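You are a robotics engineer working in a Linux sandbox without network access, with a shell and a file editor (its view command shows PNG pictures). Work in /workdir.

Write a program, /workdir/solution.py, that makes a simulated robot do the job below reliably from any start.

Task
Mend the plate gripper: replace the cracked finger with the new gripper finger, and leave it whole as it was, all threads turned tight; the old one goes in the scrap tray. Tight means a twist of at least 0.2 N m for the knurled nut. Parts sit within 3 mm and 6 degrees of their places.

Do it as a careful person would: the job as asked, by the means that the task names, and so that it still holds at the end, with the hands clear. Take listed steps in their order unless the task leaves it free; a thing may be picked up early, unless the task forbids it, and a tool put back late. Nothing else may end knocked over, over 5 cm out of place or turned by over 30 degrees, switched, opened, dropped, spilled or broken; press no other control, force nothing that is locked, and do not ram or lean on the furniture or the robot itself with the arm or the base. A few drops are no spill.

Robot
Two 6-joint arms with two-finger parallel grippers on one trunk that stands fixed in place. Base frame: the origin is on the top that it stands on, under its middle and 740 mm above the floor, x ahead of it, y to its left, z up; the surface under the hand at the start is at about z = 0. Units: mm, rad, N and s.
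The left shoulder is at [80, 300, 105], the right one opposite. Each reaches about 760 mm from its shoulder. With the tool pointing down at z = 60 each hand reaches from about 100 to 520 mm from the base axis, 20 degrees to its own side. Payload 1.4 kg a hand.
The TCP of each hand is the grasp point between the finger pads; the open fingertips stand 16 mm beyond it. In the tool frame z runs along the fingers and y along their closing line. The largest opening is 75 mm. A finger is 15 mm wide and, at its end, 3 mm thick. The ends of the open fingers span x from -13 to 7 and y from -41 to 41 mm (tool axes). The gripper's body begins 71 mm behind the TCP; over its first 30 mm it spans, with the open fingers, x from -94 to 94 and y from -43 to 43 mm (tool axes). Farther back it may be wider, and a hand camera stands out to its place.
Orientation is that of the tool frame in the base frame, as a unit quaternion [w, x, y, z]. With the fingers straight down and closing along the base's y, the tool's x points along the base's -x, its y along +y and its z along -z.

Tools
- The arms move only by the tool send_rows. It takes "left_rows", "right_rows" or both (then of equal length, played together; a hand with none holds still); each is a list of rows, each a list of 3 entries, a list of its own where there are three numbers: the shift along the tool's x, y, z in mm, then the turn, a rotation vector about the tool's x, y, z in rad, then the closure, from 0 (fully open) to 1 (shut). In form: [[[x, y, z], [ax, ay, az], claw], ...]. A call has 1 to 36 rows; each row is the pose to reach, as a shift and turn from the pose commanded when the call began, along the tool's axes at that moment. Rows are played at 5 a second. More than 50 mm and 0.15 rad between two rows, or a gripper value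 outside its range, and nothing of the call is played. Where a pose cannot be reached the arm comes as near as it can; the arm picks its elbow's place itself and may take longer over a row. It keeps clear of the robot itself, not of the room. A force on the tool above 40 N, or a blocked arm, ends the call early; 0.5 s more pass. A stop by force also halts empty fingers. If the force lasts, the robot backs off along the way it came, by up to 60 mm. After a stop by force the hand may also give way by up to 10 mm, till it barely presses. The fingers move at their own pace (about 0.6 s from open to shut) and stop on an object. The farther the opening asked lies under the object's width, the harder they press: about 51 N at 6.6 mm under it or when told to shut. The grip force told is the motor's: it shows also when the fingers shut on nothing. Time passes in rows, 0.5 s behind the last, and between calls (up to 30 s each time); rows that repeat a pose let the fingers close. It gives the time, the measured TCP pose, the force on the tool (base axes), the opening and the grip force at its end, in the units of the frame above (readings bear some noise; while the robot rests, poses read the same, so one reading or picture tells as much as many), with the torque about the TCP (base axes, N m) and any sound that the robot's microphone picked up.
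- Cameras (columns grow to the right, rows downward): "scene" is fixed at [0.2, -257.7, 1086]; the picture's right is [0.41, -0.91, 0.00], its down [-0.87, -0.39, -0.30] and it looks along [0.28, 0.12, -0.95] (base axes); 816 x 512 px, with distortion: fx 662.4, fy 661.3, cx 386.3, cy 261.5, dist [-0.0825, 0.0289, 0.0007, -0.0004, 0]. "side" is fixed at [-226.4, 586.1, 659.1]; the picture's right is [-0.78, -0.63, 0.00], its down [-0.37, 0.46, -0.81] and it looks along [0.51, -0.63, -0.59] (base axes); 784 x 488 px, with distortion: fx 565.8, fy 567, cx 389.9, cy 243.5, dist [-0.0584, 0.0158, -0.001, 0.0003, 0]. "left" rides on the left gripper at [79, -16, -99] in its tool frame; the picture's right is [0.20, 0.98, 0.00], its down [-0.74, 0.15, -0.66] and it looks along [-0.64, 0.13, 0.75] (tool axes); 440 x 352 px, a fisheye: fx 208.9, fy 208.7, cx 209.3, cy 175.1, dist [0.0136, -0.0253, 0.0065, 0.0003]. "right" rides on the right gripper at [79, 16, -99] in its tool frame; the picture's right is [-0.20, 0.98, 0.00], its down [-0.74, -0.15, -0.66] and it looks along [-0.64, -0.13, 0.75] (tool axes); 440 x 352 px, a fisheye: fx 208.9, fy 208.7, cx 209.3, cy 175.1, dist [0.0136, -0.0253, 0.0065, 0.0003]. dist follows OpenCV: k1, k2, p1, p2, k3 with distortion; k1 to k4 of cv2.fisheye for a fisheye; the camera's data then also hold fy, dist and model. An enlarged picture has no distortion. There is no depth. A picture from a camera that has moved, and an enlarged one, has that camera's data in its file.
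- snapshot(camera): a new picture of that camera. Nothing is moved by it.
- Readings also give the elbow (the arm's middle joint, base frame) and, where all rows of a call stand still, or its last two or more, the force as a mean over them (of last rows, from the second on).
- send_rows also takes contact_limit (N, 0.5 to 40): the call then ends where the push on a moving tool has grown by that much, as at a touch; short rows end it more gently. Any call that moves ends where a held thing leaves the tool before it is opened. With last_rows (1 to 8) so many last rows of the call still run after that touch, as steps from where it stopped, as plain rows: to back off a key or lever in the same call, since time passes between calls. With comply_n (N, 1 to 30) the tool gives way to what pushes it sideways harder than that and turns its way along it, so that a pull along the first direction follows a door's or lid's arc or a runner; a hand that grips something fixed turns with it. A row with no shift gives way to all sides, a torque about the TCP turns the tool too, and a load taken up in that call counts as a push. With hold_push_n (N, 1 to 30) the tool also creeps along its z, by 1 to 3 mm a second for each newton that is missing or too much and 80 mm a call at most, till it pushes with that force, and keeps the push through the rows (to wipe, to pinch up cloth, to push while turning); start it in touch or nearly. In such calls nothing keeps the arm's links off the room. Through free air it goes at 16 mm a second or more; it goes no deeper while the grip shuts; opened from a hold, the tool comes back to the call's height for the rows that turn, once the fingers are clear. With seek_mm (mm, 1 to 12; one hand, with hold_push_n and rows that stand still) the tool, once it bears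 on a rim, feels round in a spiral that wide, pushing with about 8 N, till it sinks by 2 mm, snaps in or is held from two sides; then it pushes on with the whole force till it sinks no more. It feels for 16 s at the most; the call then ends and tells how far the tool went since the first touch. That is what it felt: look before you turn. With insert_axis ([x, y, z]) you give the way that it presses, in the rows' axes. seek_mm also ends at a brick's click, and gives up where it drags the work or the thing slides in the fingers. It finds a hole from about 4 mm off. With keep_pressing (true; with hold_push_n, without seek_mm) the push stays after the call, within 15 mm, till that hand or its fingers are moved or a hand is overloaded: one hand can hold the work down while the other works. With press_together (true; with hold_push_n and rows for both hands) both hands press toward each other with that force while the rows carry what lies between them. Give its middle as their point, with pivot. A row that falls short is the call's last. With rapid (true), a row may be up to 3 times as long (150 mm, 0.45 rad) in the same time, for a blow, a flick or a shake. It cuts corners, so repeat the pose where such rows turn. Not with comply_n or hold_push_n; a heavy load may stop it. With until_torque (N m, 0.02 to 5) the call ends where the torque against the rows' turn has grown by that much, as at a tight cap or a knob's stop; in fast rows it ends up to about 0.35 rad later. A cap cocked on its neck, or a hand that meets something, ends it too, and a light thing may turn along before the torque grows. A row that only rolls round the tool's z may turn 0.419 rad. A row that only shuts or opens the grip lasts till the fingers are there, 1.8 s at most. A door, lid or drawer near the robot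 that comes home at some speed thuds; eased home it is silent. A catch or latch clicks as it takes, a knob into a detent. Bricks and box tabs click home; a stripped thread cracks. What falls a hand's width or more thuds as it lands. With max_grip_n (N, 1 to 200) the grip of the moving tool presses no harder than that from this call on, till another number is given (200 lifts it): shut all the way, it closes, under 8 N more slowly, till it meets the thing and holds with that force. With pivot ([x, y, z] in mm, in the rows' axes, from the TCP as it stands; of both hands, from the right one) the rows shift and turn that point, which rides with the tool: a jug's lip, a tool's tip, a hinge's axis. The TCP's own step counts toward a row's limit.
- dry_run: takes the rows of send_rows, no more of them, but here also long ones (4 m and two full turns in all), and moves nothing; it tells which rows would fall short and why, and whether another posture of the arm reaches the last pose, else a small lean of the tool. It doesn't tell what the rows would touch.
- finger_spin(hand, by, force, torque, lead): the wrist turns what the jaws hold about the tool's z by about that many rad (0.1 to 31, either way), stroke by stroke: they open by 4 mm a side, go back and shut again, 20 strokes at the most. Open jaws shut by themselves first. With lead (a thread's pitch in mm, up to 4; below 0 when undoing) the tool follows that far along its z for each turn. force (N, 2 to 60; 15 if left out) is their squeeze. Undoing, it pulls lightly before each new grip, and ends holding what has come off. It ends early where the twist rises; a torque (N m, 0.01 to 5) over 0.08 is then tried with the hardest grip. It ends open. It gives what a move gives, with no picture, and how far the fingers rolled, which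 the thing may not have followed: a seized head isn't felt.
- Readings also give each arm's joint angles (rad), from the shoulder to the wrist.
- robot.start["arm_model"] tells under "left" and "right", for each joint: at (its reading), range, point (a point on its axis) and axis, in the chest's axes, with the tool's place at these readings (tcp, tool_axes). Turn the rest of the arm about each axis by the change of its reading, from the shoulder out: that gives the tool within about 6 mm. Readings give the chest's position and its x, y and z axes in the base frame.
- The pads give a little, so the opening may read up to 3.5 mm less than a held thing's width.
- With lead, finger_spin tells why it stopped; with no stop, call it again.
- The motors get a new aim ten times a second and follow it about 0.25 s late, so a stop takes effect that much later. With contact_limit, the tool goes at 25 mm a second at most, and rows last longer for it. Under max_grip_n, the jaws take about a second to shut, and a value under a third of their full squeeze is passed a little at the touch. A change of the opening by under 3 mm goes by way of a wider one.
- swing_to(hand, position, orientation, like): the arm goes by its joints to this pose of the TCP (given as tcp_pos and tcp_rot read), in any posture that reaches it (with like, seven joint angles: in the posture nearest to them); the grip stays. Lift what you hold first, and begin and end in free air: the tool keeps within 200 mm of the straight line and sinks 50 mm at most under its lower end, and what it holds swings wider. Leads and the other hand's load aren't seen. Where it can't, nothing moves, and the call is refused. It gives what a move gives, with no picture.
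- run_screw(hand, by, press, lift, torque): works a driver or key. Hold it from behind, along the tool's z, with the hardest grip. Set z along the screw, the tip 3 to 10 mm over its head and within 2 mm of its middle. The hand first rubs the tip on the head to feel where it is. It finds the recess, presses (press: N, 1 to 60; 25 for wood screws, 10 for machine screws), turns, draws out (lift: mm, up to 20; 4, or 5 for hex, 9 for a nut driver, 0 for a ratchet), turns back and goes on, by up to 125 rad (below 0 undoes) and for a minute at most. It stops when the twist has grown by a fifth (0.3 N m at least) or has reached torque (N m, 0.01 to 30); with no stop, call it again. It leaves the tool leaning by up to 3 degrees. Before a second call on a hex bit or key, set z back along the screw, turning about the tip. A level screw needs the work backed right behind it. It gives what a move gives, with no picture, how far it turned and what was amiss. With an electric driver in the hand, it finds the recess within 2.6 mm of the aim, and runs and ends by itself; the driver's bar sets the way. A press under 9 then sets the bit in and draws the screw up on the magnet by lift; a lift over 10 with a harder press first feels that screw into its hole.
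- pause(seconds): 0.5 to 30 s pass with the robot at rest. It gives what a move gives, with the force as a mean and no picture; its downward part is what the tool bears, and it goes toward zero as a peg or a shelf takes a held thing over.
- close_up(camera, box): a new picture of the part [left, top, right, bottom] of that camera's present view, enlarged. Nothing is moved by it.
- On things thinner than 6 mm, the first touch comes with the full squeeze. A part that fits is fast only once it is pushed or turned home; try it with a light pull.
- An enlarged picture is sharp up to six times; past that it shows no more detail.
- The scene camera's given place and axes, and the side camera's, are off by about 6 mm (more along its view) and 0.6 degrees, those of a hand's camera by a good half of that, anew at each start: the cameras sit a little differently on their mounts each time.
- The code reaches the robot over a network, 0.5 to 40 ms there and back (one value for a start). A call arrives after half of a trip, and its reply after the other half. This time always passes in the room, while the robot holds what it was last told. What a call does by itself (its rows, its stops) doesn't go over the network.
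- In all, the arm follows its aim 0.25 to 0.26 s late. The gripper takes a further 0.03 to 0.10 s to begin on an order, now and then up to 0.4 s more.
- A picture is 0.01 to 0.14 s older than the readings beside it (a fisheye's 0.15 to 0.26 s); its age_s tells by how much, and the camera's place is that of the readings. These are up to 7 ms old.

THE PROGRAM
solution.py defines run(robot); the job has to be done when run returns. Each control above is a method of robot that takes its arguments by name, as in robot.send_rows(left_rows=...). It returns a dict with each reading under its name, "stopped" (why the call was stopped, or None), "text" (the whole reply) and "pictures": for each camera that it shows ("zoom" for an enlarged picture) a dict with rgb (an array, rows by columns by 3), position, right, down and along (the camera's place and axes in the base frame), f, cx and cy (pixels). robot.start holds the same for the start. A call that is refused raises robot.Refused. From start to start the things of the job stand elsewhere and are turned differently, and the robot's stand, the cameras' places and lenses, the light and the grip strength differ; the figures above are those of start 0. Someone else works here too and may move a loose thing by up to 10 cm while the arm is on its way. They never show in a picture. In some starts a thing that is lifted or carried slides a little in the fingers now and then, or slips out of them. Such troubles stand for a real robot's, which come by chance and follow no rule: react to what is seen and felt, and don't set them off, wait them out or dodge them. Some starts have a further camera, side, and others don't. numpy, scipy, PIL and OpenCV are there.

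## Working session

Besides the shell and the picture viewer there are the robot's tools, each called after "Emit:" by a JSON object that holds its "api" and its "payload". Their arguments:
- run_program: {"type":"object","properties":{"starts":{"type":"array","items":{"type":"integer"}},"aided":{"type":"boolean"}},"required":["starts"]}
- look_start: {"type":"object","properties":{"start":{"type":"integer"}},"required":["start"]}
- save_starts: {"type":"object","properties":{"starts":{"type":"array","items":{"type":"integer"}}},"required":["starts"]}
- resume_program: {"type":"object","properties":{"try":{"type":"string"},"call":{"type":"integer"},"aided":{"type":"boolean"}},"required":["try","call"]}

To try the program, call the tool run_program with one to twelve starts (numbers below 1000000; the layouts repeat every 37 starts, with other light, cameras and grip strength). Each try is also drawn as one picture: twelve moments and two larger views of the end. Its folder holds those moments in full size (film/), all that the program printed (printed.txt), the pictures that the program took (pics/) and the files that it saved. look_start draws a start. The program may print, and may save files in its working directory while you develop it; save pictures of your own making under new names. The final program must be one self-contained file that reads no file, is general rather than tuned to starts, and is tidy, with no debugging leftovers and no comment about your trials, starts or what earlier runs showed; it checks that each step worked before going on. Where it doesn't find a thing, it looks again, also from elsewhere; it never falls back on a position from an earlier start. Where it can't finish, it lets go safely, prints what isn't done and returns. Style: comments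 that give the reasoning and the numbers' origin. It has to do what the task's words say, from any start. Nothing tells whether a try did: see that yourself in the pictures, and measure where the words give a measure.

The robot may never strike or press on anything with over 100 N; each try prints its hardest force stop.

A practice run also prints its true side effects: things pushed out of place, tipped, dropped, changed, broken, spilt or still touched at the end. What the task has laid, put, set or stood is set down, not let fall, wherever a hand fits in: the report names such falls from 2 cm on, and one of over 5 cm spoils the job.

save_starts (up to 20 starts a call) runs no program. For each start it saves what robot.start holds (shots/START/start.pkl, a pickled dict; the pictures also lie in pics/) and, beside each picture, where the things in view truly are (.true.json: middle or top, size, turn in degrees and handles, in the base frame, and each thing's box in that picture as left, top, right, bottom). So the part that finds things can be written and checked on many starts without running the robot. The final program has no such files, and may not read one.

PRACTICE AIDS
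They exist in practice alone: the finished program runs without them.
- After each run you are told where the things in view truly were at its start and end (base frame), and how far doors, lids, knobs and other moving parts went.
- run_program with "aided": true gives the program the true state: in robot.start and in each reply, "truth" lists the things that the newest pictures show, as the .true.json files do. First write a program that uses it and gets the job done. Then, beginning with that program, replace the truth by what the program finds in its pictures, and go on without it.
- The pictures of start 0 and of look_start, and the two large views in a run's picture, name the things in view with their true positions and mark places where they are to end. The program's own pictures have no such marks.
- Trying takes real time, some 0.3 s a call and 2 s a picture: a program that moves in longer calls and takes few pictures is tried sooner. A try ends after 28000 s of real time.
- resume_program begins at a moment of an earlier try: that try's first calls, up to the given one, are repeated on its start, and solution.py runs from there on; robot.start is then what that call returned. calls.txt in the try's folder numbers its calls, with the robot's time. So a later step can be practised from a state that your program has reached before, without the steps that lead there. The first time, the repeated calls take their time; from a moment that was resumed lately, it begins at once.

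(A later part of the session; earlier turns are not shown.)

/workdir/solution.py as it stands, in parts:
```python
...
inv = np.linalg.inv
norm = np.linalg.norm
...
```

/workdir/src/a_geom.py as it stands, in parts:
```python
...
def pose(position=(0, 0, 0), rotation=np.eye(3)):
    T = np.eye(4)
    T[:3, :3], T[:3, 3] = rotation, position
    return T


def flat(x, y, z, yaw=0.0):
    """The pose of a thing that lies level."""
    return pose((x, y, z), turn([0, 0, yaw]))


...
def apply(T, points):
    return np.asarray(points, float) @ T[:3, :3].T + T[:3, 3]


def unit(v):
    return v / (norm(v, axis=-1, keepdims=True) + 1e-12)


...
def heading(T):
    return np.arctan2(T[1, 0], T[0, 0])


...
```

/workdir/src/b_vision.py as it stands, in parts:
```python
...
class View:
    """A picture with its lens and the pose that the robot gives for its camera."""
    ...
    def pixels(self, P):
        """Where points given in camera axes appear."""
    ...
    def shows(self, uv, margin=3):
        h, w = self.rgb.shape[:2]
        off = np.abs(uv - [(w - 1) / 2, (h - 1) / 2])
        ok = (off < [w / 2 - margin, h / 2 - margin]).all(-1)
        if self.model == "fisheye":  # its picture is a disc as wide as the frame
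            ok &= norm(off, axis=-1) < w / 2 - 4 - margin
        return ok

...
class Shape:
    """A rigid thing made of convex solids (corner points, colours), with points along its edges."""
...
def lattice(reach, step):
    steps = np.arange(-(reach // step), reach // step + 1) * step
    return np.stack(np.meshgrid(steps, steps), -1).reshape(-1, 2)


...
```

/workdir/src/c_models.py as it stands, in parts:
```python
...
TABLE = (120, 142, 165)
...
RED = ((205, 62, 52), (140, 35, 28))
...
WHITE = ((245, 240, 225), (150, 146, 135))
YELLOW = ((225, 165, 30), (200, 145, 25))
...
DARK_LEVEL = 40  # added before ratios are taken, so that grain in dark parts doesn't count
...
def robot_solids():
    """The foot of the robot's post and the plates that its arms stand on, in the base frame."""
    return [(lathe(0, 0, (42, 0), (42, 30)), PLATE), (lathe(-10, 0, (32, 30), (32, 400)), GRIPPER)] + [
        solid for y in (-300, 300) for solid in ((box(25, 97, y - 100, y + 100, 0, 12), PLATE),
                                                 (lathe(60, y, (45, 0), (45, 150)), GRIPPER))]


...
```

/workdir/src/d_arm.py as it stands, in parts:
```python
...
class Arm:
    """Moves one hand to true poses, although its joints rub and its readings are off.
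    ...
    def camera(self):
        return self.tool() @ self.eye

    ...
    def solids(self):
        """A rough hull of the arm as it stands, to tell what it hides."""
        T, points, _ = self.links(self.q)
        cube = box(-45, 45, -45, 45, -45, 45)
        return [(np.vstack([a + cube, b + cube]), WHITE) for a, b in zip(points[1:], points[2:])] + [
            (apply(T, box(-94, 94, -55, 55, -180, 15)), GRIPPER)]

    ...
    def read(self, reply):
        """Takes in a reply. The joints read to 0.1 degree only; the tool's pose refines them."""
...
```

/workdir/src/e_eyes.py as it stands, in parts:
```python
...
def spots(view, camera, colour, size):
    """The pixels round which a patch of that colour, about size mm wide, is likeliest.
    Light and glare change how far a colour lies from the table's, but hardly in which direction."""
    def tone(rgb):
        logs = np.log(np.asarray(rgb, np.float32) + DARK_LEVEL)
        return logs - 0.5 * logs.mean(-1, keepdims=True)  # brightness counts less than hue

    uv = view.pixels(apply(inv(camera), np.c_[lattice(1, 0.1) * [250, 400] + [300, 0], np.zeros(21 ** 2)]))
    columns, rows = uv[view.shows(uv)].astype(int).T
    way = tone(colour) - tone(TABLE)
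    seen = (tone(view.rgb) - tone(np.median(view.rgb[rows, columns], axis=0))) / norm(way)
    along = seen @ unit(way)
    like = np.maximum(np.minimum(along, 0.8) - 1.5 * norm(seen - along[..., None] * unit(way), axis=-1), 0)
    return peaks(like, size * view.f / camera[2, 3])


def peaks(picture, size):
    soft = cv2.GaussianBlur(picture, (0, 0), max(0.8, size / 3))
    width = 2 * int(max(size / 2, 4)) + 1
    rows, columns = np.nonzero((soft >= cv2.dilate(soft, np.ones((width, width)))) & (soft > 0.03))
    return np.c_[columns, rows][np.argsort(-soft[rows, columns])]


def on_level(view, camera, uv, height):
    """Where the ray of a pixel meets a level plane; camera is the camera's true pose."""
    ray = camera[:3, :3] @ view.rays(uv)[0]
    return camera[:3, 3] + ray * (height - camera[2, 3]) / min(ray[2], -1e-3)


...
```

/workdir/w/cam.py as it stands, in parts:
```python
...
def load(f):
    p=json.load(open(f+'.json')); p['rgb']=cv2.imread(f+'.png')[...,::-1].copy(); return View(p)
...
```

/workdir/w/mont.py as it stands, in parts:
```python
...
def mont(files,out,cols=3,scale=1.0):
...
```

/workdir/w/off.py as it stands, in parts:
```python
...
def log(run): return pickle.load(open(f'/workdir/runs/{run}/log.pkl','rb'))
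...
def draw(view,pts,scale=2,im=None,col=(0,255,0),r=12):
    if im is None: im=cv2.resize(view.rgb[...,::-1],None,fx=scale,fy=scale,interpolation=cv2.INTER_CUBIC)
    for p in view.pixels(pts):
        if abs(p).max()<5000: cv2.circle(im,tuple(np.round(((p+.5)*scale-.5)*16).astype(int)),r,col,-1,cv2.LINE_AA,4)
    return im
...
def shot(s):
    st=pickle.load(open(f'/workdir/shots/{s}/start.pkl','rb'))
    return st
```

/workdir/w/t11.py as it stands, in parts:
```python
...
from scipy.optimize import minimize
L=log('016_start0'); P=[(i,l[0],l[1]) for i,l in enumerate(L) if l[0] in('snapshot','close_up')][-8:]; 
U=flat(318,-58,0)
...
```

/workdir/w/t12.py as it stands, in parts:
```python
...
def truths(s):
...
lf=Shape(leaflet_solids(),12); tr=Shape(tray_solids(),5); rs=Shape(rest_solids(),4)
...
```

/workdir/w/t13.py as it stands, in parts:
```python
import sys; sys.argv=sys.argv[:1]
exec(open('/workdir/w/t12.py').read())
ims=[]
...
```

```bash
cd /workdir && cat w/xlib.py w/devhook.py w/t12.py w/off.py w/build.sh w/mont.py; cat w/x9.py w/x8.py
```

```text
def truth(r,name='nut'):
    return [(t['centre'],t['yaw'],t['tilt']) for t in r.get('truth',[]) if name in t['name']]
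def last(): return _LOG[-1][2]
def rel(b,a,tag,name='nut'):
    X=inv(b.unit.T)@a.tool(); R=X[:3,:3]
    yaw=np.arctan2(-R[1,0],-R[0,0])
    print(tag,'t%.0f'%last().get('clock',0),'U',X[:3,3],'lean',np.degrees(R[:2,2]),'yaw %.1f'%np.degrees(yaw),'w',a.opening,'F',a.force,'M',a.torque,'lag',((a.aim-a.q)*1e3).round(),truth(last(),name)[-1:])
def height(b,a): return a.tool()[2,3]
def arc(a,U,z0,z1,y0,y1,pace=0.12,**k):
    n=int(abs(y1-y0)/pace)+1; q=a.q; path=[]
    for s in np.linspace(0,1,n+1)[1:]:
        q,miss=a.joints(U@downward([0,0,z0+(z1-z0)*s],y0+(y1-y0)*s),q); path.append(q)
        if miss>1: print('miss',miss)
    return a.follow(path,rapid=pace>0.13,**k)
def begin(robot):
    b=Bench(robot); a=b.arms[0]
    b.unit.T=flat(318,-58,0); b.nut.T=b.seat(NUT_SEAT); b.clamp.T=b.seat(CLAMP_SEAT); b.old.T=b.seat(FINGER_SEAT)
    a.anchor(); a.go(downward([300,-290,130])); b.calibrate_eye(a)
    U=b.unit.T
    a.go(U@downward([-20,0,125]),hold=2); b.locate(a,[b.picture(a.side)]); rel(b,a,'first')
    a.grip(45)
    return b,a
def dump(b,name):
    rb=b.robot; b.robot=None
    for a in b.arms: a.robot=None
    _pk.dump(dict(arms=[a.__dict__ for a in b.arms],things=[(t.T,None if t.holder is None else t.holder.side) for t in b.things],start=rb.start),open(name,'wb'))
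    b.robot=rb
    for a in b.arms: a.robot=rb
    print('dumped',name,'at call',sum(1 for l in _LOG[1:]))
def restore(robot,name):
    d=_pk.load(open(name,'rb')); robot.start=d['start']; b=Bench(robot)
    for a,s in zip(b.arms,d['arms']): a.__dict__.update(s); a.robot=robot
    for t,(T,h) in zip(b.things,d['things']): t.T=T; t.holder=None if h is None else [a for a in b.arms if a.side==h][0]
    return b
def yaw_of(b,a):
    X=inv(b.unit.T)@a.tool(); return np.arctan2(-X[1,0],-X[0,0])
def tr(name): return [(t['centre'],t['yaw'],t['tilt']) for t in last().get('truth',[]) if name in t['name']]
def unscrew(b,a):
    U=b.unit.T
    y0,y1=-1.0,2.3
    a.go(U@downward([0,0,100],y0),hold=2); b.locate(a,[b.picture(a.side)]); rel(b,a,'hover')
    z=75.5
    a.go(U@downward([0,0,z],y0),40); b.locate(a,[b.picture(a.side)]); rel(b,a,'down')
    for i in range(30):
        a.grip(0); h=height(b,a)
        arc(a,U,z+4,z+4.5,y0,y1,0.125); rel(b,a,'turn %.1f'%(height(b,a)-h)); z+=(y1-y0)/2/np.pi
        if height(b,a)-h>3:
            a.go(U@downward([0,0,z+9],y1),40); rel(b,a,'pull')
            if height(b,a)-h>6: break
        a.grip(42)
        arc(a,U,z,z,y1,y0,0.3)
    a.go(U@downward([0,0,z+18],y1),40); rel(b,a,'lift')
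    arc(a,U,z+18,z+18,y1,0,0.125,hold=2); rel(b,a,'lift')
    return z

# ======== dev hooks (not part of the final program)
import pickle as _pk, time as _time, traceback as _tb
np.set_printoptions(linewidth=200,suppress=True,precision=2)
_N=[0]; _LOG=[]; _QUIET=[False]
def _overlay(fit,scale=2):
    ims=[];k=0
    for o in fit.outlines:
        im=cv2.resize(o.view.rgb[...,::-1],None,fx=scale,fy=scale,interpolation=cv2.INTER_CUBIC)
        for p,g in zip(o.view.pixels(apply(fit.T,o.points)),fit.good[k:k+len(o.points)]):
            cv2.circle(im,tuple(np.round(((p+.5)*scale-.5)*16).astype(int)),14,(0,255,0) if g else (255,0,255),-1,cv2.LINE_AA,4)
        k+=len(o.points); ims.append(im)
    H=max(i.shape[0] for i in ims)
    return np.hstack([np.pad(i,((0,H-i.shape[0]),(0,0),(0,0))) for i in ims])
_fit0=Fit.__init__
def _fit(self,views,shape,T,prior,*a,**k):
    _fit0(self,views,shape,T,prior,*a,**k)
    if _QUIET[0]: return
    _N[0]+=1; d=twist(inv(prior)@self.T)
    print(f'   fit{_N[0]:03d} n={len(shape.points)} share {self.share:.2f} cnt {self.count} d',d[:3].round(1),np.degrees(d[3:]).round(1))
    if self.outlines: cv2.imwrite(f'fit{_N[0]:03d}.jpg',_overlay(self))
Fit.__init__=_fit
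class _Rec:
    def __init__(s,robot): s._r=robot; s.start=robot.start; s.Refused=robot.Refused; _LOG.append(('start',{},robot.start)); s.clock=0
    def __getattr__(s,n):
        def call(**k):
            try: r=getattr(s._r,n)(**k)
            except s.Refused as e:
                print('   REFUSED',n,e); _LOG.append((n,k,('refused',str(e)))); raise
            _LOG.append((n,k,r)); s.clock=r.get('clock',s.clock)
            if n not in('snapshot','close_up','dry_run'):
                extra=[l for l in r['text'].split('\n') if not l.startswith(('clock','left_','right_','chest','left joints','right joints'))]
                if extra or r['stopped']: print(f'   [{len(_LOG)-1} {n} t={s.clock}]',r['stopped'],extra)
            return r
        return call
_run0=run
def run(robot):
    try: _run0(_Rec(robot))
    finally: _pk.dump(_LOG,open('log.pkl','wb'))
exec(open('/workdir/w/off.py').read())
import time
def truths(s):
    t=json.load(open(glob.glob(f'/workdir/shots/{s}/pics/*scene.true.json')[0])); t=t if isinstance(t,list) else t.get('things',t)
    d={}
    for x in t:
        if 'centre' not in x: continue
        T=flat(*x['centre'][:2],0,np.radians(x['yaw']+90))
        n=x['name']
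        if n=='gripper finger':
            if x['centre'][2]>30: continue
            n='spare'; T=T@flat(61.5,0,17)
        if n=='cracked finger': n='unit'; T=T@flat(61,0,0)
        d[n]=T
    return d
whole=Shape(unit_solids()+lifted(finger_solids(BROWN),FINGER_SEAT)+lifted(clamp_solids(),CLAMP_SEAT)+lifted(nut_solids(),NUT_SEAT),10)
lf=Shape(leaflet_solids(),12); tr=Shape(tray_solids(),5); rs=Shape(rest_solids(),4)
if __name__=='__main__':
  for s in map(int,sys.argv[1:]):
    st=shot(s); v=View(st['pictures']['scene']); C=v.pose; d=truths(s); line=f'{s:2d}'
    class R: start=st
    others=[(Shape(Arm(R,'right').solids()+Arm(R,'left').solids()+robot_solids(),500),inv(C))]
    for name,sh,anchor,col,size,reach,blur,sym in (('unit',whole,[72,58,62],YELLOW[0],80,15,3,False),('scrap tray',tr,[0,0,15],RED[0],110,40,3,True),('leaflet',lf,[-20,0,135],PAPER,250,150,4,False),('spares rest',rs,[0,0,5],WHITE[0],60,45,2,True)):
        t=time.time(); anchor=np.array(anchor,float); f=None; k=0; sh_=[]
        for uv in spots(v,C,col,size):
            P=on_level(v,C,uv,anchor[2])
            if not(50<P[0]<800 and abs(P[1])<650) or (name!='leaflet' and np.isfinite(cast(others,v.rays(uv),C[2,:3])[0][0])): continue
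            g=hunt(v,C,sh,P,[pose(-anchor)],reach,blur,others); k+=1
            if g and (f is None or g.count*g.share>f.count*f.share): f=g
            if (f and f.share>.6) or k>=5: break
        if f is None: line+=' | none'; continue
        T=C@f.T
        if name=='unit': C=d['unit']@inv(f.T)
        e=twist(inv(d[name])@T) if name in d else np.zeros(6); yaw=np.degrees(e[5]); yaw=(yaw+90)%180-90 if sym else yaw
        line+=f' | {name[-4:]} {norm(e[:2]):3.0f}mm {yaw:3.0f}d sh{f.share:.2f} n{f.count} k{k} {time.time()-t:2.0f}s'
        others.append((sh,f.T))
    print(line,flush=True)
import glob,pickle,sys,json
sys.path.insert(0,'/workdir/w')
for f in sorted(glob.glob('/workdir/src/[a-z]_*.py')): exec(open(f).read())
np.set_printoptions(linewidth=200,suppress=True,precision=2)
from mont import mont
def log(run): return pickle.load(open(f'/workdir/runs/{run}/log.pkl','rb'))
def view_of(L,i): return View(list(L[i][2]['pictures'].values())[0])
def draw(view,pts,scale=2,im=None,col=(0,255,0),r=12):
    if im is None: im=cv2.resize(view.rgb[...,::-1],None,fx=scale,fy=scale,interpolation=cv2.INTER_CUBIC)
    for p in view.pixels(pts):
        if abs(p).max()<5000: cv2.circle(im,tuple(np.round(((p+.5)*scale-.5)*16).astype(int)),r,col,-1,cv2.LINE_AA,4)
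    return im
def overlay(fit,scale=2):
    ims=[];k=0
    for o in fit.outlines:
        P=apply(fit.T,o.points); g=fit.good[k:k+len(P)]; k+=len(P)
        ims.append(draw(o.view,P[~g],scale,draw(o.view,P[g],scale),(255,0,255)))
    return ims
def shot(s):
    st=pickle.load(open(f'/workdir/shots/{s}/start.pkl','rb'))
    return st
#!/bin/bash
# usage: w/build.sh extra.py...  -> solution.py = src/*.py + extras
cd /workdir; cat src/[a-z]_*.py "$@" > solution.py; python3 -c "import ast;ast.parse(open('solution.py').read())"
import sys, cv2, numpy as np
def mont(files,out,cols=3,scale=1.0):
    ims=[cv2.imread(f) if isinstance(f,str) else f for f in files]
    ims=[cv2.resize(i,None,fx=scale,fy=scale,interpolation=cv2.INTER_CUBIC if scale>1 else cv2.INTER_AREA) for i in ims]
    H=max(i.shape[0] for i in ims); W=max(i.shape[1] for i in ims)
    rows=(len(ims)+cols-1)//cols
    M=np.zeros((rows*H,cols*W,3),np.uint8)
    for k,i in enumerate(ims):
        M[k//cols*H:k//cols*H+i.shape[0],k%cols*W:k%cols*W+i.shape[1]]=i
        if isinstance(files[k],str): cv2.putText(M,files[k].split('/')[-1][:-4],(k%cols*W+4,k//cols*H+16),0,0.5,(0,255,255),1)
    cv2.imwrite(out,M)
if __name__=='__main__':
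    mont(sys.argv[4:],sys.argv[1],int(sys.argv[2]),float(sys.argv[3]))
def run(robot):
    b=Bench(robot); a=b.arms[0]
    b.unit.T=flat(318,-58,0); b.nut.T=b.seat(NUT_SEAT); b.clamp.T=b.seat(CLAMP_SEAT); b.old.T=b.seat(FINGER_SEAT)
    a.anchor(); a.go(downward([300,-290,130])); b.calibrate_eye(a)
    U=b.unit.T
    for p,y,pitch in (([260,-190,70],-.55,0),([260,-170,70],1.2,0),([240,-190,90],2.0,0),([260,-200,80],.4,0)):
        a.go(downward(p,y,pitch),hold=2); b.locate(a,[b.picture(a.side)]); b.close_look(a,(0,0,60),110); dump(b,'s%d.pkl'%len(_LOG))
    a.go(downward([200,-330,130],-.3)); a.go(downward([60,-520,130],-1.57))
    l=b.arms[1]; l.anchor(); l.go(downward([300,290,130])); b.calibrate_eye(l)
    for p,y in (([310,220,90],-.5),([290,200,90],-1.6),([300,230,90],1.)):
        l.go(downward(p,y),hold=2); b.locate(l,[b.picture(l.side)]); dump(b,'s%d.pkl'%len(_LOG))
    l.go(downward([200,330,130],.3)); l.go(downward([60,520,130],1.57))
    v=b.picture('scene')
    for p,h in (([262,-191,10],60),([319,237,10],75),([559,-326,100],200)):
        c=v.pixels(apply(inv(v.pose),p)); b.picture('scene',np.clip(np.r_[c-h,c+h],0,[816,512,816,512]))
    v=b.picture('side')
    for p,h in (([262,-191,10],50),([319,237,10],90),([559,-326,100],130)):
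        c=v.pixels(apply(inv(v.pose),p)); b.picture('side',np.clip(np.r_[c-h,c+h],0,[784,488,784,488]))
def run(robot):
    b=restore(robot,'/workdir/runs/014_start0/state2.pkl'); a=b.arms[0]; U=b.unit.T
    a.go(U@downward([10,-75,90])); a.go(U@downward([10,-75,13]),40); rel(b,a,'down','clamp'); a.grip(45)
    a.go(U@downward([10,-75,90])); a.go(U@downward([-57,-2,85]),hold=2); b.locate(a,[b.picture(a.side),b.close_look(a,(-45,0,30),50)]); rel(b,a,'over finger','cracked')
    G=U@downward([-57.5,-2,45])
    a.go(G,40); a.settle(G,.8); b.locate(a,[b.picture(a.side)]); rel(b,a,'at finger','cracked')
    a.grip(0); rel(b,a,'grip','cracked'); b.picture(a.side); b.close_look(a,(-45,0,0),40)
    dump(b,'state3.pkl')
    for z in (55,65,75,85):
        a.go(raised(G,z-45),30,hold=2); rel(b,a,'lift','cracked'); b.old.T=None; b.locate(a,[b.picture(a.side),b.close_look(a,(-45,0,z-55),40)])
    robot.close_up(camera='side',box=[350,190,450,265])
    robot.pause(seconds=10); rel(b,a,'wait','cracked'); b.picture(a.side)
    dump(b,'state4.pkl')
    a.go(U@downward([-57,-75,85]),hold=2); b.picture(a.side); b.close_look(a,(-45,75,30),40); rel(b,a,'aside','cracked')
    a.go(U@downward([-40,40,100],-1.2),hold=2); b.picture(a.side); b.close_look(a,(-45,20,50),40); rel(b,a,'aside','cracked')
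    a.go(U@downward([-10,-40,100],1.2),hold=2); b.picture(a.side); b.close_look(a,(-45,0,50),40); rel(b,a,'aside','cracked')
    robot.close_up(camera='side',box=[350,190,450,265])
```

View /workdir/start0/pics/000_scene.png

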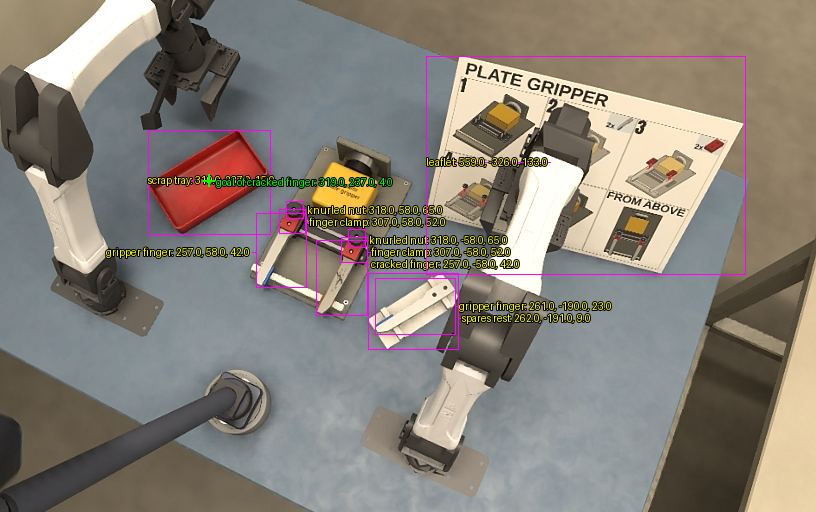

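```bash
cd /workdir && sed -i 's/np.c_\[lattice(1, 0.1) \* \[250, 400\] + \[300, 0\], np.zeros(21 \*\* 2)\]/np.c_[lattice(10, 1) * [25, 40] + [300, 0], np.zeros(21 ** 2)]/' src/e_eyes.py && (python3 w/t12.py 0 1 2 3 4 5 6 8 9 10 11 12 13 14 15 16 17 18 > /tmp/a.txt 2>&1 & python3 w/t12.py 19 20 21 22 23 24 25 26 27 28 29 30 31 32 33 34 35 36 > /tmp/b.txt 2>&1; wait; cat /tmp/a.txt /tmp/b.txt)
```

```text
 0 | unit   7mm  -1d sh0.76 n365 k1  3s | tray   3mm  -0d sh0.63 n114 k1  1s | flet   2mm  -0d sh1.00 n108 k1  2s | rest   1mm   0d sh0.85 n86 k1  1s
 1 | unit  22mm   0d sh0.66 n333 k1  2s | tray   6mm  -0d sh0.96 n173 k1  1s | flet   1mm  -1d sh0.99 n104 k1  1s | rest   2mm  -0d sh0.81 n133 k1  1s
 2 | unit   8mm   1d sh0.66 n332 k1  3s | tray   2mm  -0d sh0.60 n110 k1  1s | flet 396mm -84d sh0.71 n34 k3  6s | rest 360mm   9d sh0.37 n59 k5  4s
 3 | unit   7mm  -0d sh0.62 n266 k1  2s | tray   3mm   0d sh0.75 n51 k1  1s | flet   3mm  -0d sh1.00 n81 k1  1s | none
 4 | unit   8mm   0d sh0.56 n233 k3  6s | tray   2mm  -0d sh0.98 n41 k1  1s | flet   2mm   0d sh1.00 n95 k1  1s | rest   2mm  -0d sh0.96 n107 k1  0s
 5 | unit   2mm  -0d sh0.70 n329 k1  2s | tray   1mm   0d sh0.69 n164 k1  1s | flet   2mm  -0d sh1.00 n106 k1  2s | rest   1mm   0d sh0.81 n109 k1  1s
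 6 | unit   5mm  -0d sh0.69 n320 k1  3s | tray   2mm  -0d sh0.66 n171 k1  1s | flet   1mm  -0d sh1.00 n54 k1  1s | rest   0mm   1d sh0.82 n120 k1  1s
 8 | unit  14mm  -0d sh0.62 n306 k1  2s | tray   4mm  -0d sh0.77 n141 k1  1s | flet   3mm   0d sh1.00 n107 k1  1s | rest   1mm   0d sh0.82 n119 k1  1s
 9 | unit   4mm  -0d sh0.68 n313 k1  2s | tray   3mm   0d sh0.58 n111 k1  1s | flet   3mm  -0d sh0.98 n45 k1  1s | rest   0mm   0d sh0.83 n114 k1  1s
10 | unit  18mm   0d sh0.74 n363 k1  2s | tray   7mm   0d sh0.87 n228 k1  1s | flet   3mm  -0d sh0.97 n98 k1  2s | rest   0mm  -0d sh0.79 n105 k1  1s
11 | unit  12mm   0d sh0.74 n364 k1  3s | tray   2mm   0d sh0.71 n144 k1  1s | flet   1mm   0d sh1.00 n45 k1  1s | rest   2mm  -0d sh0.80 n86 k1  1s
12 | unit  22mm   0d sh0.70 n354 k1  2s | tray   3mm   0d sh0.82 n68 k1  1s | flet   2mm  -0d sh0.96 n101 k1  1s | rest   1mm   0d sh0.84 n138 k1  1s
13 | unit  12mm   0d sh0.77 n370 k1  2s | tray   4mm  -0d sh0.75 n193 k1  1s | flet   1mm   0d sh1.00 n60 k1  1s | rest   2mm  -0d sh0.83 n112 k1  1s
14 | unit   8mm   0d sh0.60 n283 k5  9s | tray   5mm  -0d sh0.84 n256 k1  1s | flet   3mm   0d sh1.00 n97 k1  2s | rest   1mm   0d sh0.85 n108 k1  1s
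15 | unit   7mm  -0d sh0.63 n283 k1  2s | tray   4mm  -0d sh0.70 n123 k1  0s | flet   2mm   0d sh0.99 n108 k1  1s | rest   1mm  -0d sh0.95 n105 k1  1s
16 | unit   3mm   0d sh0.64 n298 k1  2s | tray   5mm  -0d sh0.79 n241 k1  1s | flet   2mm  -0d sh1.00 n97 k1  1s | rest   0mm  -0d sh0.87 n116 k1  1s
17 | unit  10mm   0d sh0.66 n307 k1  2s | tray   5mm  -0d sh0.65 n144 k1  0s | flet   5mm  -1d sh1.00 n73 k1  1s | rest   0mm  -0d sh0.79 n104 k1  1s
18 | unit   6mm   0d sh0.66 n337 k1  1s | tray   1mm  -0d sh0.74 n186 k1  0s | flet 192mm -84d sh0.54 n29 k5  5s | rest   1mm  -0d sh0.83 n112 k3  1s
19 | unit   7mm   0d sh0.70 n333 k1  3s | tray   2mm  -0d sh0.61 n115 k1  1s | flet   2mm   0d sh0.99 n108 k1  2s | rest   0mm   0d sh0.80 n108 k1  1s
20 | unit  11mm   1d sh0.63 n275 k1  2s | tray   1mm  -0d sh0.81 n119 k1  1s | flet   5mm  -0d sh1.00 n79 k1  1s | rest   0mm   0d sh1.00 n106 k1  1s
21 | unit   6mm   0d sh0.64 n265 k2  4s | tray  54mm -89d sh0.52 n22 k2  1s | flet   2mm   1d sh0.98 n97 k1  1s | rest   2mm  -0d sh0.95 n77 k1  1s
22 | unit  11mm  -1d sh0.70 n301 k1  2s | tray   5mm   1d sh0.71 n79 k1  1s | flet   5mm   0d sh0.99 n67 k1  1s | rest   1mm   0d sh0.90 n99 k1  1s
23 | unit  12mm   0d sh0.68 n299 k1  2s | tray   5mm  -1d sh0.55 n42 k1  1s | flet   4mm   0d sh0.99 n110 k1  1s | rest   1mm   0d sh0.90 n96 k1  1s
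24 | unit  16mm   0d sh0.65 n296 k1  2s | tray   3mm   0d sh0.65 n118 k1  1s | flet   4mm  -0d sh0.99 n105 k1  1s | rest   1mm  -0d sh0.75 n103 k1  1s
25 | unit   3mm   0d sh0.68 n327 k1  3s | tray   2mm  -0d sh0.61 n158 k1  1s | flet 193mm  73d sh0.42 n34 k5  8s | rest 611mm -76d sh0.70 n19 k2  1s
26 | unit   4mm  -0d sh0.67 n306 k1  2s | tray   3mm  -0d sh0.70 n133 k1  1s | flet   1mm  -0d sh0.95 n37 k1  1s | rest   1mm   0d sh0.90 n103 k1  1s
27 | unit   5mm   0d sh0.75 n353 k1  2s | tray   4mm   0d sh0.72 n152 k1  1s | flet   2mm   0d sh0.99 n107 k1  2s | rest   0mm  -0d sh0.80 n110 k1  1s
28 | unit  11mm   1d sh0.70 n334 k1  3s | tray   2mm  -0d sh0.58 n97 k1  1s | flet   3mm  -0d sh1.00 n76 k1  3s | rest   1mm   0d sh0.75 n104 k1  1s
29 | unit   3mm   0d sh0.67 n336 k1  3s | tray   5mm   0d sh0.76 n231 k1  1s | flet 135mm -114d sh0.88 n22 k1  1s | rest   0mm   0d sh0.84 n112 k4  3s
30 | unit   8mm  -0d sh0.74 n365 k1  2s | tray   3mm  -0d sh0.69 n97 k1  1s | flet   1mm   1d sh1.00 n63 k1  2s | rest   0mm  -0d sh0.92 n101 k1  1s
31 | unit   8mm   0d sh0.67 n295 k2  4s | tray  18mm  -0d sh0.93 n25 k1  1s | flet   3mm  -0d sh0.77 n72 k1  1s | rest   1mm   0d sh0.92 n97 k1  1s
32 | unit   4mm  -0d sh0.61 n289 k1  3s | tray   4mm  -0d sh0.74 n205 k1  1s | flet   3mm   0d sh1.00 n71 k1  1s | rest   1mm  -0d sh0.93 n103 k1  1s
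33 | unit  22mm -12d sh0.23 n97 k5  8s | tray  74mm  12d sh0.62 n140 k1  1s | flet  68mm  12d sh0.98 n95 k1  2s | rest  14mm  12d sh0.92 n102 k1  1s
34 | unit  20mm  -0d sh0.64 n270 k1  1s | tray   4mm   0d sh0.63 n81 k1  0s | flet   1mm  -0d sh0.72 n78 k1  1s | rest   1mm  -0d sh0.95 n101 k1  0s
35 | unit   6mm  -0d sh0.77 n379 k1  2s | tray   2mm   0d sh0.63 n67 k1  0s | flet   3mm   1d sh1.00 n86 k1  1s | rest   1mm  -0d sh0.85 n114 k1  1s
36 | unit  13mm  -0d sh0.71 n352 k1  2s | tray   4mm   1d sh0.86 n228 k1  1s | flet   3mm  -0d sh0.98 n95 k1  1s | rest   1mm  -0d sh0.82 n110 k1  1s
```

```bash
cd /workdir && cat > w/t14.py <<'E'
import sys; sys.argv=sys.argv[:1]
exec(open('/workdir/w/t12.py').read().split("if __name__")[0])
for s in range(37):
    if s==7: continue
    d=truths(s); st=shot(s); v=View(st['pictures']['scene'])
    if 'leaflet' not in d:
        for f in glob.glob(f'/workdir/shots/{s}/pics/*.true.json'):
            t=json.load(open(f)); t=t if isinstance(t,list) else t.get('things',t)
            for x in t:
                if x['name']=='leaflet': d['leaflet']=flat(*x['centre'][:2],0,np.radians(x['yaw']+90))
    line=f"{s:2d} cam {v.pose[:3,3].round()} side {int('side' in st['pictures'])} U {d['unit'][:2,3].round()}"
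    for n in ('spares rest','scrap tray'):
        if n in d: line+=f" {n[-4:]} {d[n][:2,3].round()} {np.degrees(heading(d[n])):.0f}"
    if 'leaflet' in d:
        P=apply(d['leaflet'],lf.points)
        line+=f" L {d['leaflet'][:2,3].round()} {np.degrees(heading(d['leaflet'])):.0f} dR {norm(P[:,:2]-[60,-300],axis=1).min():.0f} dL {norm(P[:,:2]-[60,300],axis=1).min():.0f} vis {v.shows(v.pixels(apply(inv(v.pose),P))).mean():.1f}"
    print(line.replace('. ',' ').replace('.]',']').replace('  ',' '))
E
python3 w/t14.py; python3 w/mont.py /tmp/m.png 3 0.55 $(for s in 2 18 25 29 33 21; do ls shots/$s/pics/*scene.png; done)
```

```text
 0 cam [  0 -258 1086] side 1 U [318 -58] rest [ 262 -191] -32 tray [319 237] -30 L [ 559 -326] 10 dR 393 dL 572 vis 1.0
 1 cam [-192 -36 1392] side 1 U [ 318 -108] rest [ 304 -219] -7 tray [211 155] -22 L [ 600 -306] -3 dR 446 dL 603 vis 1.0
 2 cam [ 20 -19 1056] side 1 U [318 -8] rest [ 242 -104] -12 tray [298 275] -17 L [ 595 -216] -6 dR 429 dL 552 vis 0.9
 3 cam [ 530 -19 1082] side 1 U [418 159] rest [575 92] 133 tray [218 27] 152 L [453 511] 122 dR 675 dL 235 vis 1.0
 4 cam [ 214  76 1128] side 1 U [ 318 -108] rest [ 197 -203] -27 tray [217 131] 9 L [ 555 -344] 12 dR 381 dL 583 vis 1.0
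 5 cam [ -18 -271 1017] side 1 U [318 -58] rest [ 301 -173] -27 tray [395 192] 9 L [ 610 -230] 6 dR 460 dL 547 vis 1.0
 6 cam [ 87 -112 1079] side 1 U [ 318 -108] rest [ 390 -216] -7 tray [305 167] -17 L [ 600 -250] 5 dR 448 dL 553 vis 0.8
 8 cam [-190 -142 1370] side 1 U [ 318 -108] rest [ 297 -204] -13 tray [282 146] -6 L [ 562 -344] -8 dR 409 dL 610 vis 1.0
 9 cam [ 24 137 1039] side 1 U [ 318 -108] rest [ 194 -205] -20 tray [237 150] 7 L [ 575 -224] -5 dR 412 dL 537 vis 0.7
10 cam [ -86 -140 1092] side 1 U [ 318 -108] rest [ 222 -216] 22 tray [272 186] 17 L [ 511 -404] 11 dR 329 dL 607 vis 1.0
11 cam [-70 122 982] side 1 U [268 -8] rest [116 -95] -4 tray [265 225] -2 L [ 531 -111] -13 dR 334 dL 466 vis 0.8
12 cam [-175 -47 1372] side 1 U [ 318 -108] rest [ 228 -193] -9 tray [233 119] 14 L [ 511 -367] -10 dR 362 dL 595 vis 1.0
13 cam [ -8 -87 1074] side 1 U [318 -8] rest [ 195 -121] 10 tray [262 239] 16 L [ 512 -318] -3 dR 358 dL 548 vis 0.8
14 cam [ -45 -237 1065] side 1 U [ 318 -108] rest [ 221 -202] 19 tray [216 136] 6 L [ 521 -353] 1 dR 366 dL 575 vis 1.0
15 cam [ 120 -248 1085] side 1 U [318 -8] rest [ 238 -121] -22 tray [370 205] 4 L [ 552 -282] 10 dR 394 dL 535 vis 1.0
16 cam [ 12 -206 1067] side 1 U [268 -58] rest [ 271 -160] 25 tray [260 194] 1 L [ 515 -337] -8 dR 362 dL 572 vis 1.0
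17 cam [-130 -181 1069] side 1 U [ 318 -108] rest [ 245 -232] 19 tray [230 171] -35 L [ 581 -366] 4 dR 421 dL 621 vis 1.0
18 cam [ -7 -58 1057] side 1 U [ 318 -108] rest [ 166 -179] -22 tray [217 164] -25 L [ 586 -241] -8 dR 419 dL 563 vis 0.9
19 cam [ 65 -259 1038] side 1 U [318 -58] rest [ 228 -132] 2 tray [294 228] -10 L [ 569 -259] -6 dR 408 dL 556 vis 1.0
20 cam [ 179 -140 1126] side 1 U [ 318 -108] rest [ 279 -190] 14 tray [392 179] -2 L [ 560 -354] 7 dR 396 dL 596 vis 1.0
21 cam [ 162  18 1131] side 1 U [ 218 -158] rest [ 314 -261] -13 tray [191 141] 30 L [ 529 -362] -2 dR 377 dL 591 vis 1.0
22 cam [ 45 180 1005] side 1 U [ 268 -108] rest [ 276 -216] 0 tray [242 148] 14 L [ 528 -241] -12 dR 352 dL 527 vis 0.9
23 cam [-175 -263 1395] side 1 U [268 -58] rest [ 212 -189] -29 tray [336 231] 33 L [ 543 -344] -8 dR 390 dL 597 vis 1.0
24 cam [-255 -212 1348] side 1 U [268 -58] rest [ 201 -123] -1 tray [289 208] -23 L [ 433 -341] -4 dR 281 dL 518 vis 1.0
25 cam [ 46 -144 1090] side 1 U [ 318 -108] rest [ 255 -222] -28 tray [205 109] 1 L [ 576 -373] -13 dR 425 dL 651 vis 0.9
26 cam [ 57 155 1010] side 1 U [ 318 -108] rest [ 280 -242] 17 tray [286 169] -6 L [ 541 -309] -15 dR 373 dL 587 vis 0.7
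27 cam [ 39 -216 1048] side 1 U [318 -8] rest [ 359 -112] -39 tray [402 222] -16 L [ 613 -271] -5 dR 454 dL 596 vis 1.0
28 cam [ -38 -151 1005] side 1 U [218 42] rest [169 -83] -30 tray [262 303] -4 L [ 453 -179] -10 dR 272 dL 424 vis 1.0
29 cam [ 28 -24 1093] side 1 U [ 318 -108] rest [ 225 -212] -24 tray [285 187] -5 L [ 553 -371] -7 dR 404 dL 621 vis 0.8
30 cam [ 13  85 1030] side 1 U [318 -58] rest [ 205 -165] 10 tray [422 186] 19 L [ 512 -319] -5 dR 358 dL 552 vis 0.9
31 cam [ 312  33 1124] side 1 U [318 -8] rest [ 236 -152] 33 tray [302 242] 38 L [ 582 -287] 4 dR 428 dL 565 vis 1.0
32 cam [ 111 -30 1040] side 1 U [318 -58] rest [ 270 -182] 36 tray [243 206] -18 L [ 610 -180] -7 dR 437 dL 549 vis 0.9
33 cam [ 393  27 1127] side 1 U [318 -58] rest [ 288 -182] -15 tray [267 235] 19 L [ 560 -338] 19 dR 366 dL 582 vis 1.0
34 cam [ 139 -273 1055] side 1 U [268 -58] rest [ 187 -193] 21 tray [281 214] -12 L [ 454 -328] -11 dR 298 dL 530 vis 1.0
35 cam [-24 -41 980] side 1 U [268 -8] rest [ 207 -120] -33 tray [361 268] 29 L [ 509 -106] -21 dR 289 dL 471 vis 1.0
36 cam [-115 -134 1082] side 1 U [ 218 -108] rest [ 224 -233] 0 tray [237 180] 17 L [ 451 -390] -6 dR 304 dL 570 vis 1.0
```

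View /tmp/m.png

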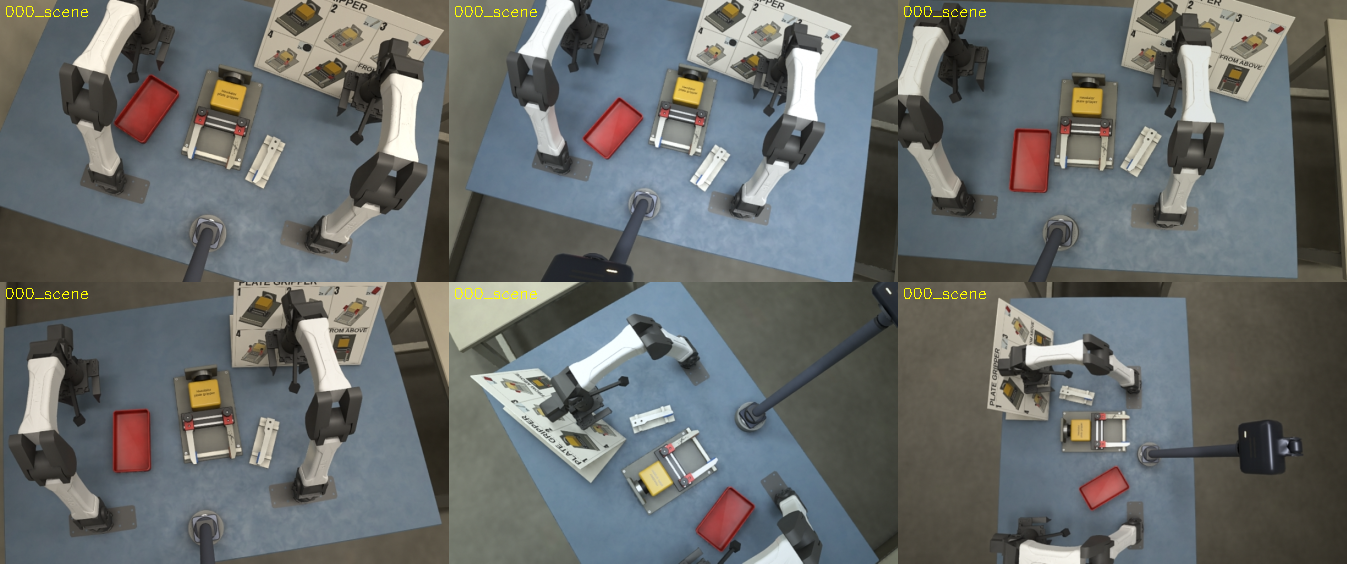

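```bash
cd /workdir && cat > w/t15.py <<'E'
import sys; sys.argv=sys.argv[:1]
exec(open('/workdir/w/t12.py').read().split("if __name__")[0])
ims=[]
for s,name,sh,anchor,col,size in ((33,'unit',whole,[72,58,62],YELLOW[0],80),(21,'scrap tray',tr,[0,0,15],RED[0],110),(14,'unit',whole,[72,58,62],YELLOW[0],80),(4,'unit',whole,[72,58,62],YELLOW[0],80)):
    st=shot(s); v=View(st['pictures']['scene']); C=v.pose; d=truths(s)
    class R: start=st
    hull=Shape(Arm(R,'right').solids()+Arm(R,'left').solids()+robot_solids(),20)
    uv=spots(v,C,col,size)[:4]; print(s,[ (on_level(v,C,u,anchor[2])-apply(d[name],anchor)).round() for u in uv],v.f,v.rgb.shape)
    im=draw(v,apply(inv(C),hull.points),1); im=draw(v,apply(inv(C)@d[name],sh.points),1,im,(0,255,255),8); ims.append(im)
mont(ims,'/tmp/m.png',2,0.8)
E
python3 w/t15.py
```

```text
33 [array([ 415., -709.,    0.]), array([ 578., -375.,    0.]), array([ 166., -260.,    0.]), array([ 694., -150.,    0.])] 597.8 (512, 816, 3)
21 [array([ 18., -19.,   0.]), array([ 580., -974.,    0.]), array([ 606., -568.,    0.]), array([1004., -866.,    0.])] 475.0 (512, 816, 3)
14 [array([ -4., -10.,   0.]), array([ 235., -183.,    0.]), array([ 594., -708.,    0.]), array([ 330., -734.,    0.])] 662.4 (512, 816, 3)
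4 [array([ 14., -17.,   0.]), array([ 209., -211.,    0.]), array([ 680., -700.,    0.]), array([ 540., -643.,    0.])] 450.4 (512, 816, 3)
```

View /tmp/m.png

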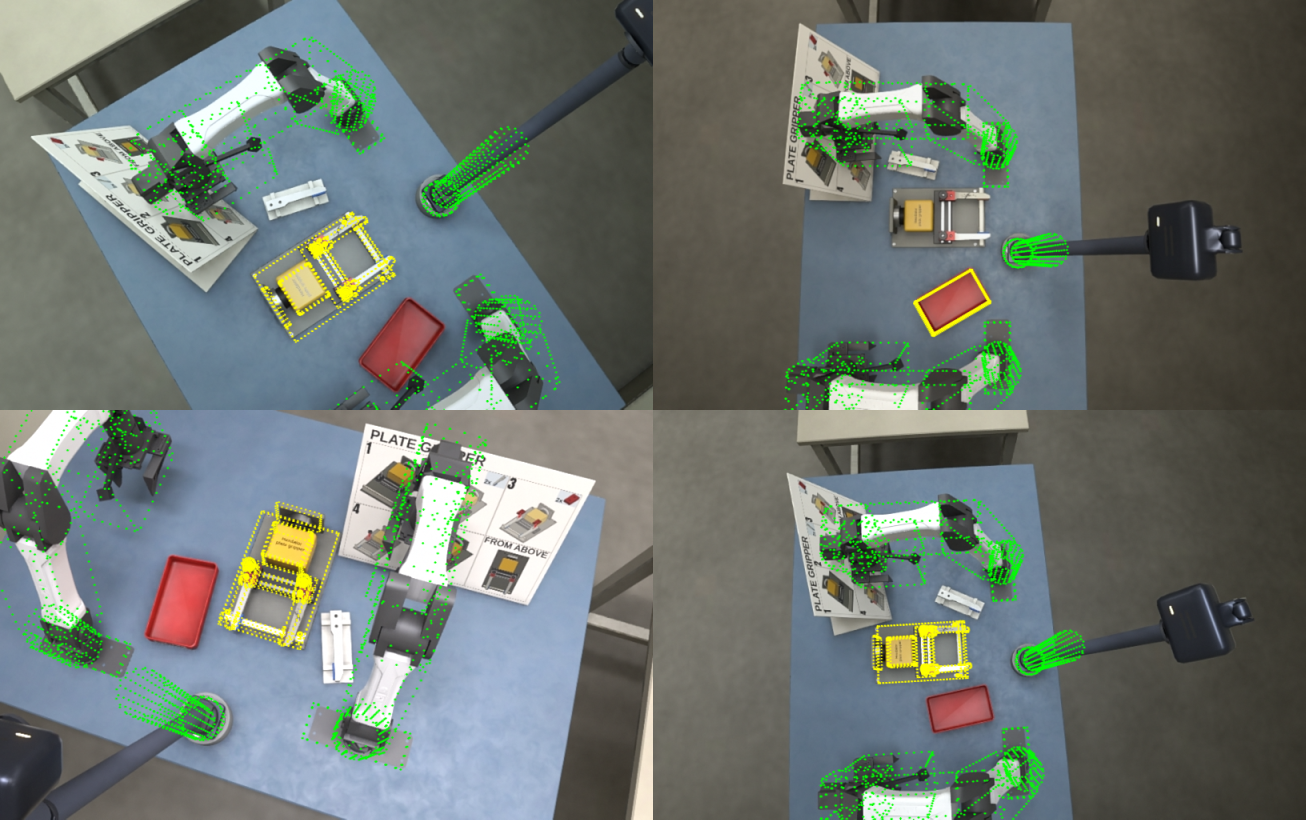

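```bash
cd /workdir && cat > w/t16.py <<'E'
import sys; sys.argv=sys.argv[:1]
exec(open('/workdir/w/t12.py').read().split("if __name__")[0])
def spots2(view, camera, colour, size, k, cap, pen):
    def tone(rgb):
        logs = np.log(np.asarray(rgb, np.float32) + DARK_LEVEL)
        return logs - k * logs.mean(-1, keepdims=True)
    uv = view.pixels(apply(inv(camera), np.c_[lattice(10, 1) * [25, 40] + [300, 0], np.zeros(21 ** 2)]))
    columns, rows = uv[view.shows(uv)].astype(int).T
    way = tone(colour) - tone(TABLE)
    seen = (tone(view.rgb) - tone(np.median(view.rgb[rows, columns], axis=0))) / norm(way)
    along = seen @ unit(way)
    like = np.maximum(np.minimum(along, cap) - pen * norm(seen - along[..., None] * unit(way), axis=-1), 0)
    return peaks(like, size * view.f / camera[2, 3])
S=[s for s in range(37) if s!=7]; D={s:(View(shot(s)['pictures']['scene']),truths(s)) for s in S}
for name,anchor,col,size,tol in (('unit',[72,58,62],YELLOW[0],80,40),('scrap tray',[0,0,15],RED[0],110,60),('spares rest',[0,0,5],WHITE[0],60,70)):
  for k,cap,pen in ((.5,.8,1.5),(.75,.8,1.5),(.75,1,1),(.9,1,1),(1,1,1)):
    r=[]
    for s in S:
        v,d=D[s]; C=v.pose
        P=[on_level(v,C,u,anchor[2]) for u in spots2(v,C,col,size,k,cap,pen)]; P=[p for p in P if 50<p[0]<800 and abs(p[1])<650]
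        e=[norm(p-apply(d[name],anchor))<tol for p in P]; r.append(e.index(True) if any(e) else 99)
    print(name,k,cap,pen,''.join(str(min(x,9)) for x in r))
L=log('016_start0')
for n,k,r in L:
    if n=='close_up': p=r['pictures']['zoom']; print(k,p['rgb'].shape,p['f'])
E
python3 w/t16.py
```

```text
unit 0.5 0.8 1.5 000000000000000000001000000000102000
unit 0.75 0.8 1.5 000000000000000000000000000000000000
unit 0.75 1 1 000000000000000000000000000000000000
unit 0.9 1 1 000000000000000000000000000000000000
unit 1 1 1 000000000000000000000000000000000000
scrap tray 0.5 0.8 1.5 000000000000000000000000000000000000
scrap tray 0.75 0.8 1.5 000000000000000000000000000000000000
scrap tray 0.75 1 1 000000000000000000000000000000000000
scrap tray 0.9 1 1 000000000000000000000000000000000000
scrap tray 1 1 1 000000000000000000000000000000000000
spares rest 0.5 0.8 1.5 969987666896899767995586955996798996
spares rest 0.75 0.8 1.5 977987766796897756895577957985797996
spares rest 0.75 1 1 977997667985797567895666857675699987
spares rest 0.9 1 1 978988767795897659995776987997889999
spares rest 1 1 1 999999899999999489589997987997999999
{'camera': 'right', 'box': [116, 73, 306, 263]} (440, 440, 3) 410.3
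{'camera': 'right', 'box': [96, 12, 316, 232]} (440, 440, 3) 284.3
{'camera': 'right', 'box': [96, 12, 316, 232]} (440, 440, 3) 284.3
{'camera': 'right', 'box': [96, 12, 316, 232]} (440, 440, 3) 284.3
{'camera': 'right', 'box': [96, 12, 316, 232]} (440, 440, 3) 284.3
{'camera': 'left', 'box': [114, 74, 304, 264]} (440, 440, 3) 411.3
{'camera': 'scene', 'box': [354, 244, 474, 364]} (510, 816, 3) 2803.5
{'camera': 'scene', 'box': [132, 105, 282, 255]} (510, 816, 3) 2210.1
{'camera': 'scene', 'box': [363, 0, 763, 364]} (510, 816, 3) 895.4
{'camera': 'side', 'box': [393, 185, 493, 285]} (488, 784, 3) 2761.9
{'camera': 'side', 'box': [167, 256, 347, 436]} (488, 784, 3) 1510.5
{'camera': 'side', 'box': [242, 0, 502, 260]} (488, 784, 3) 1051.7
```

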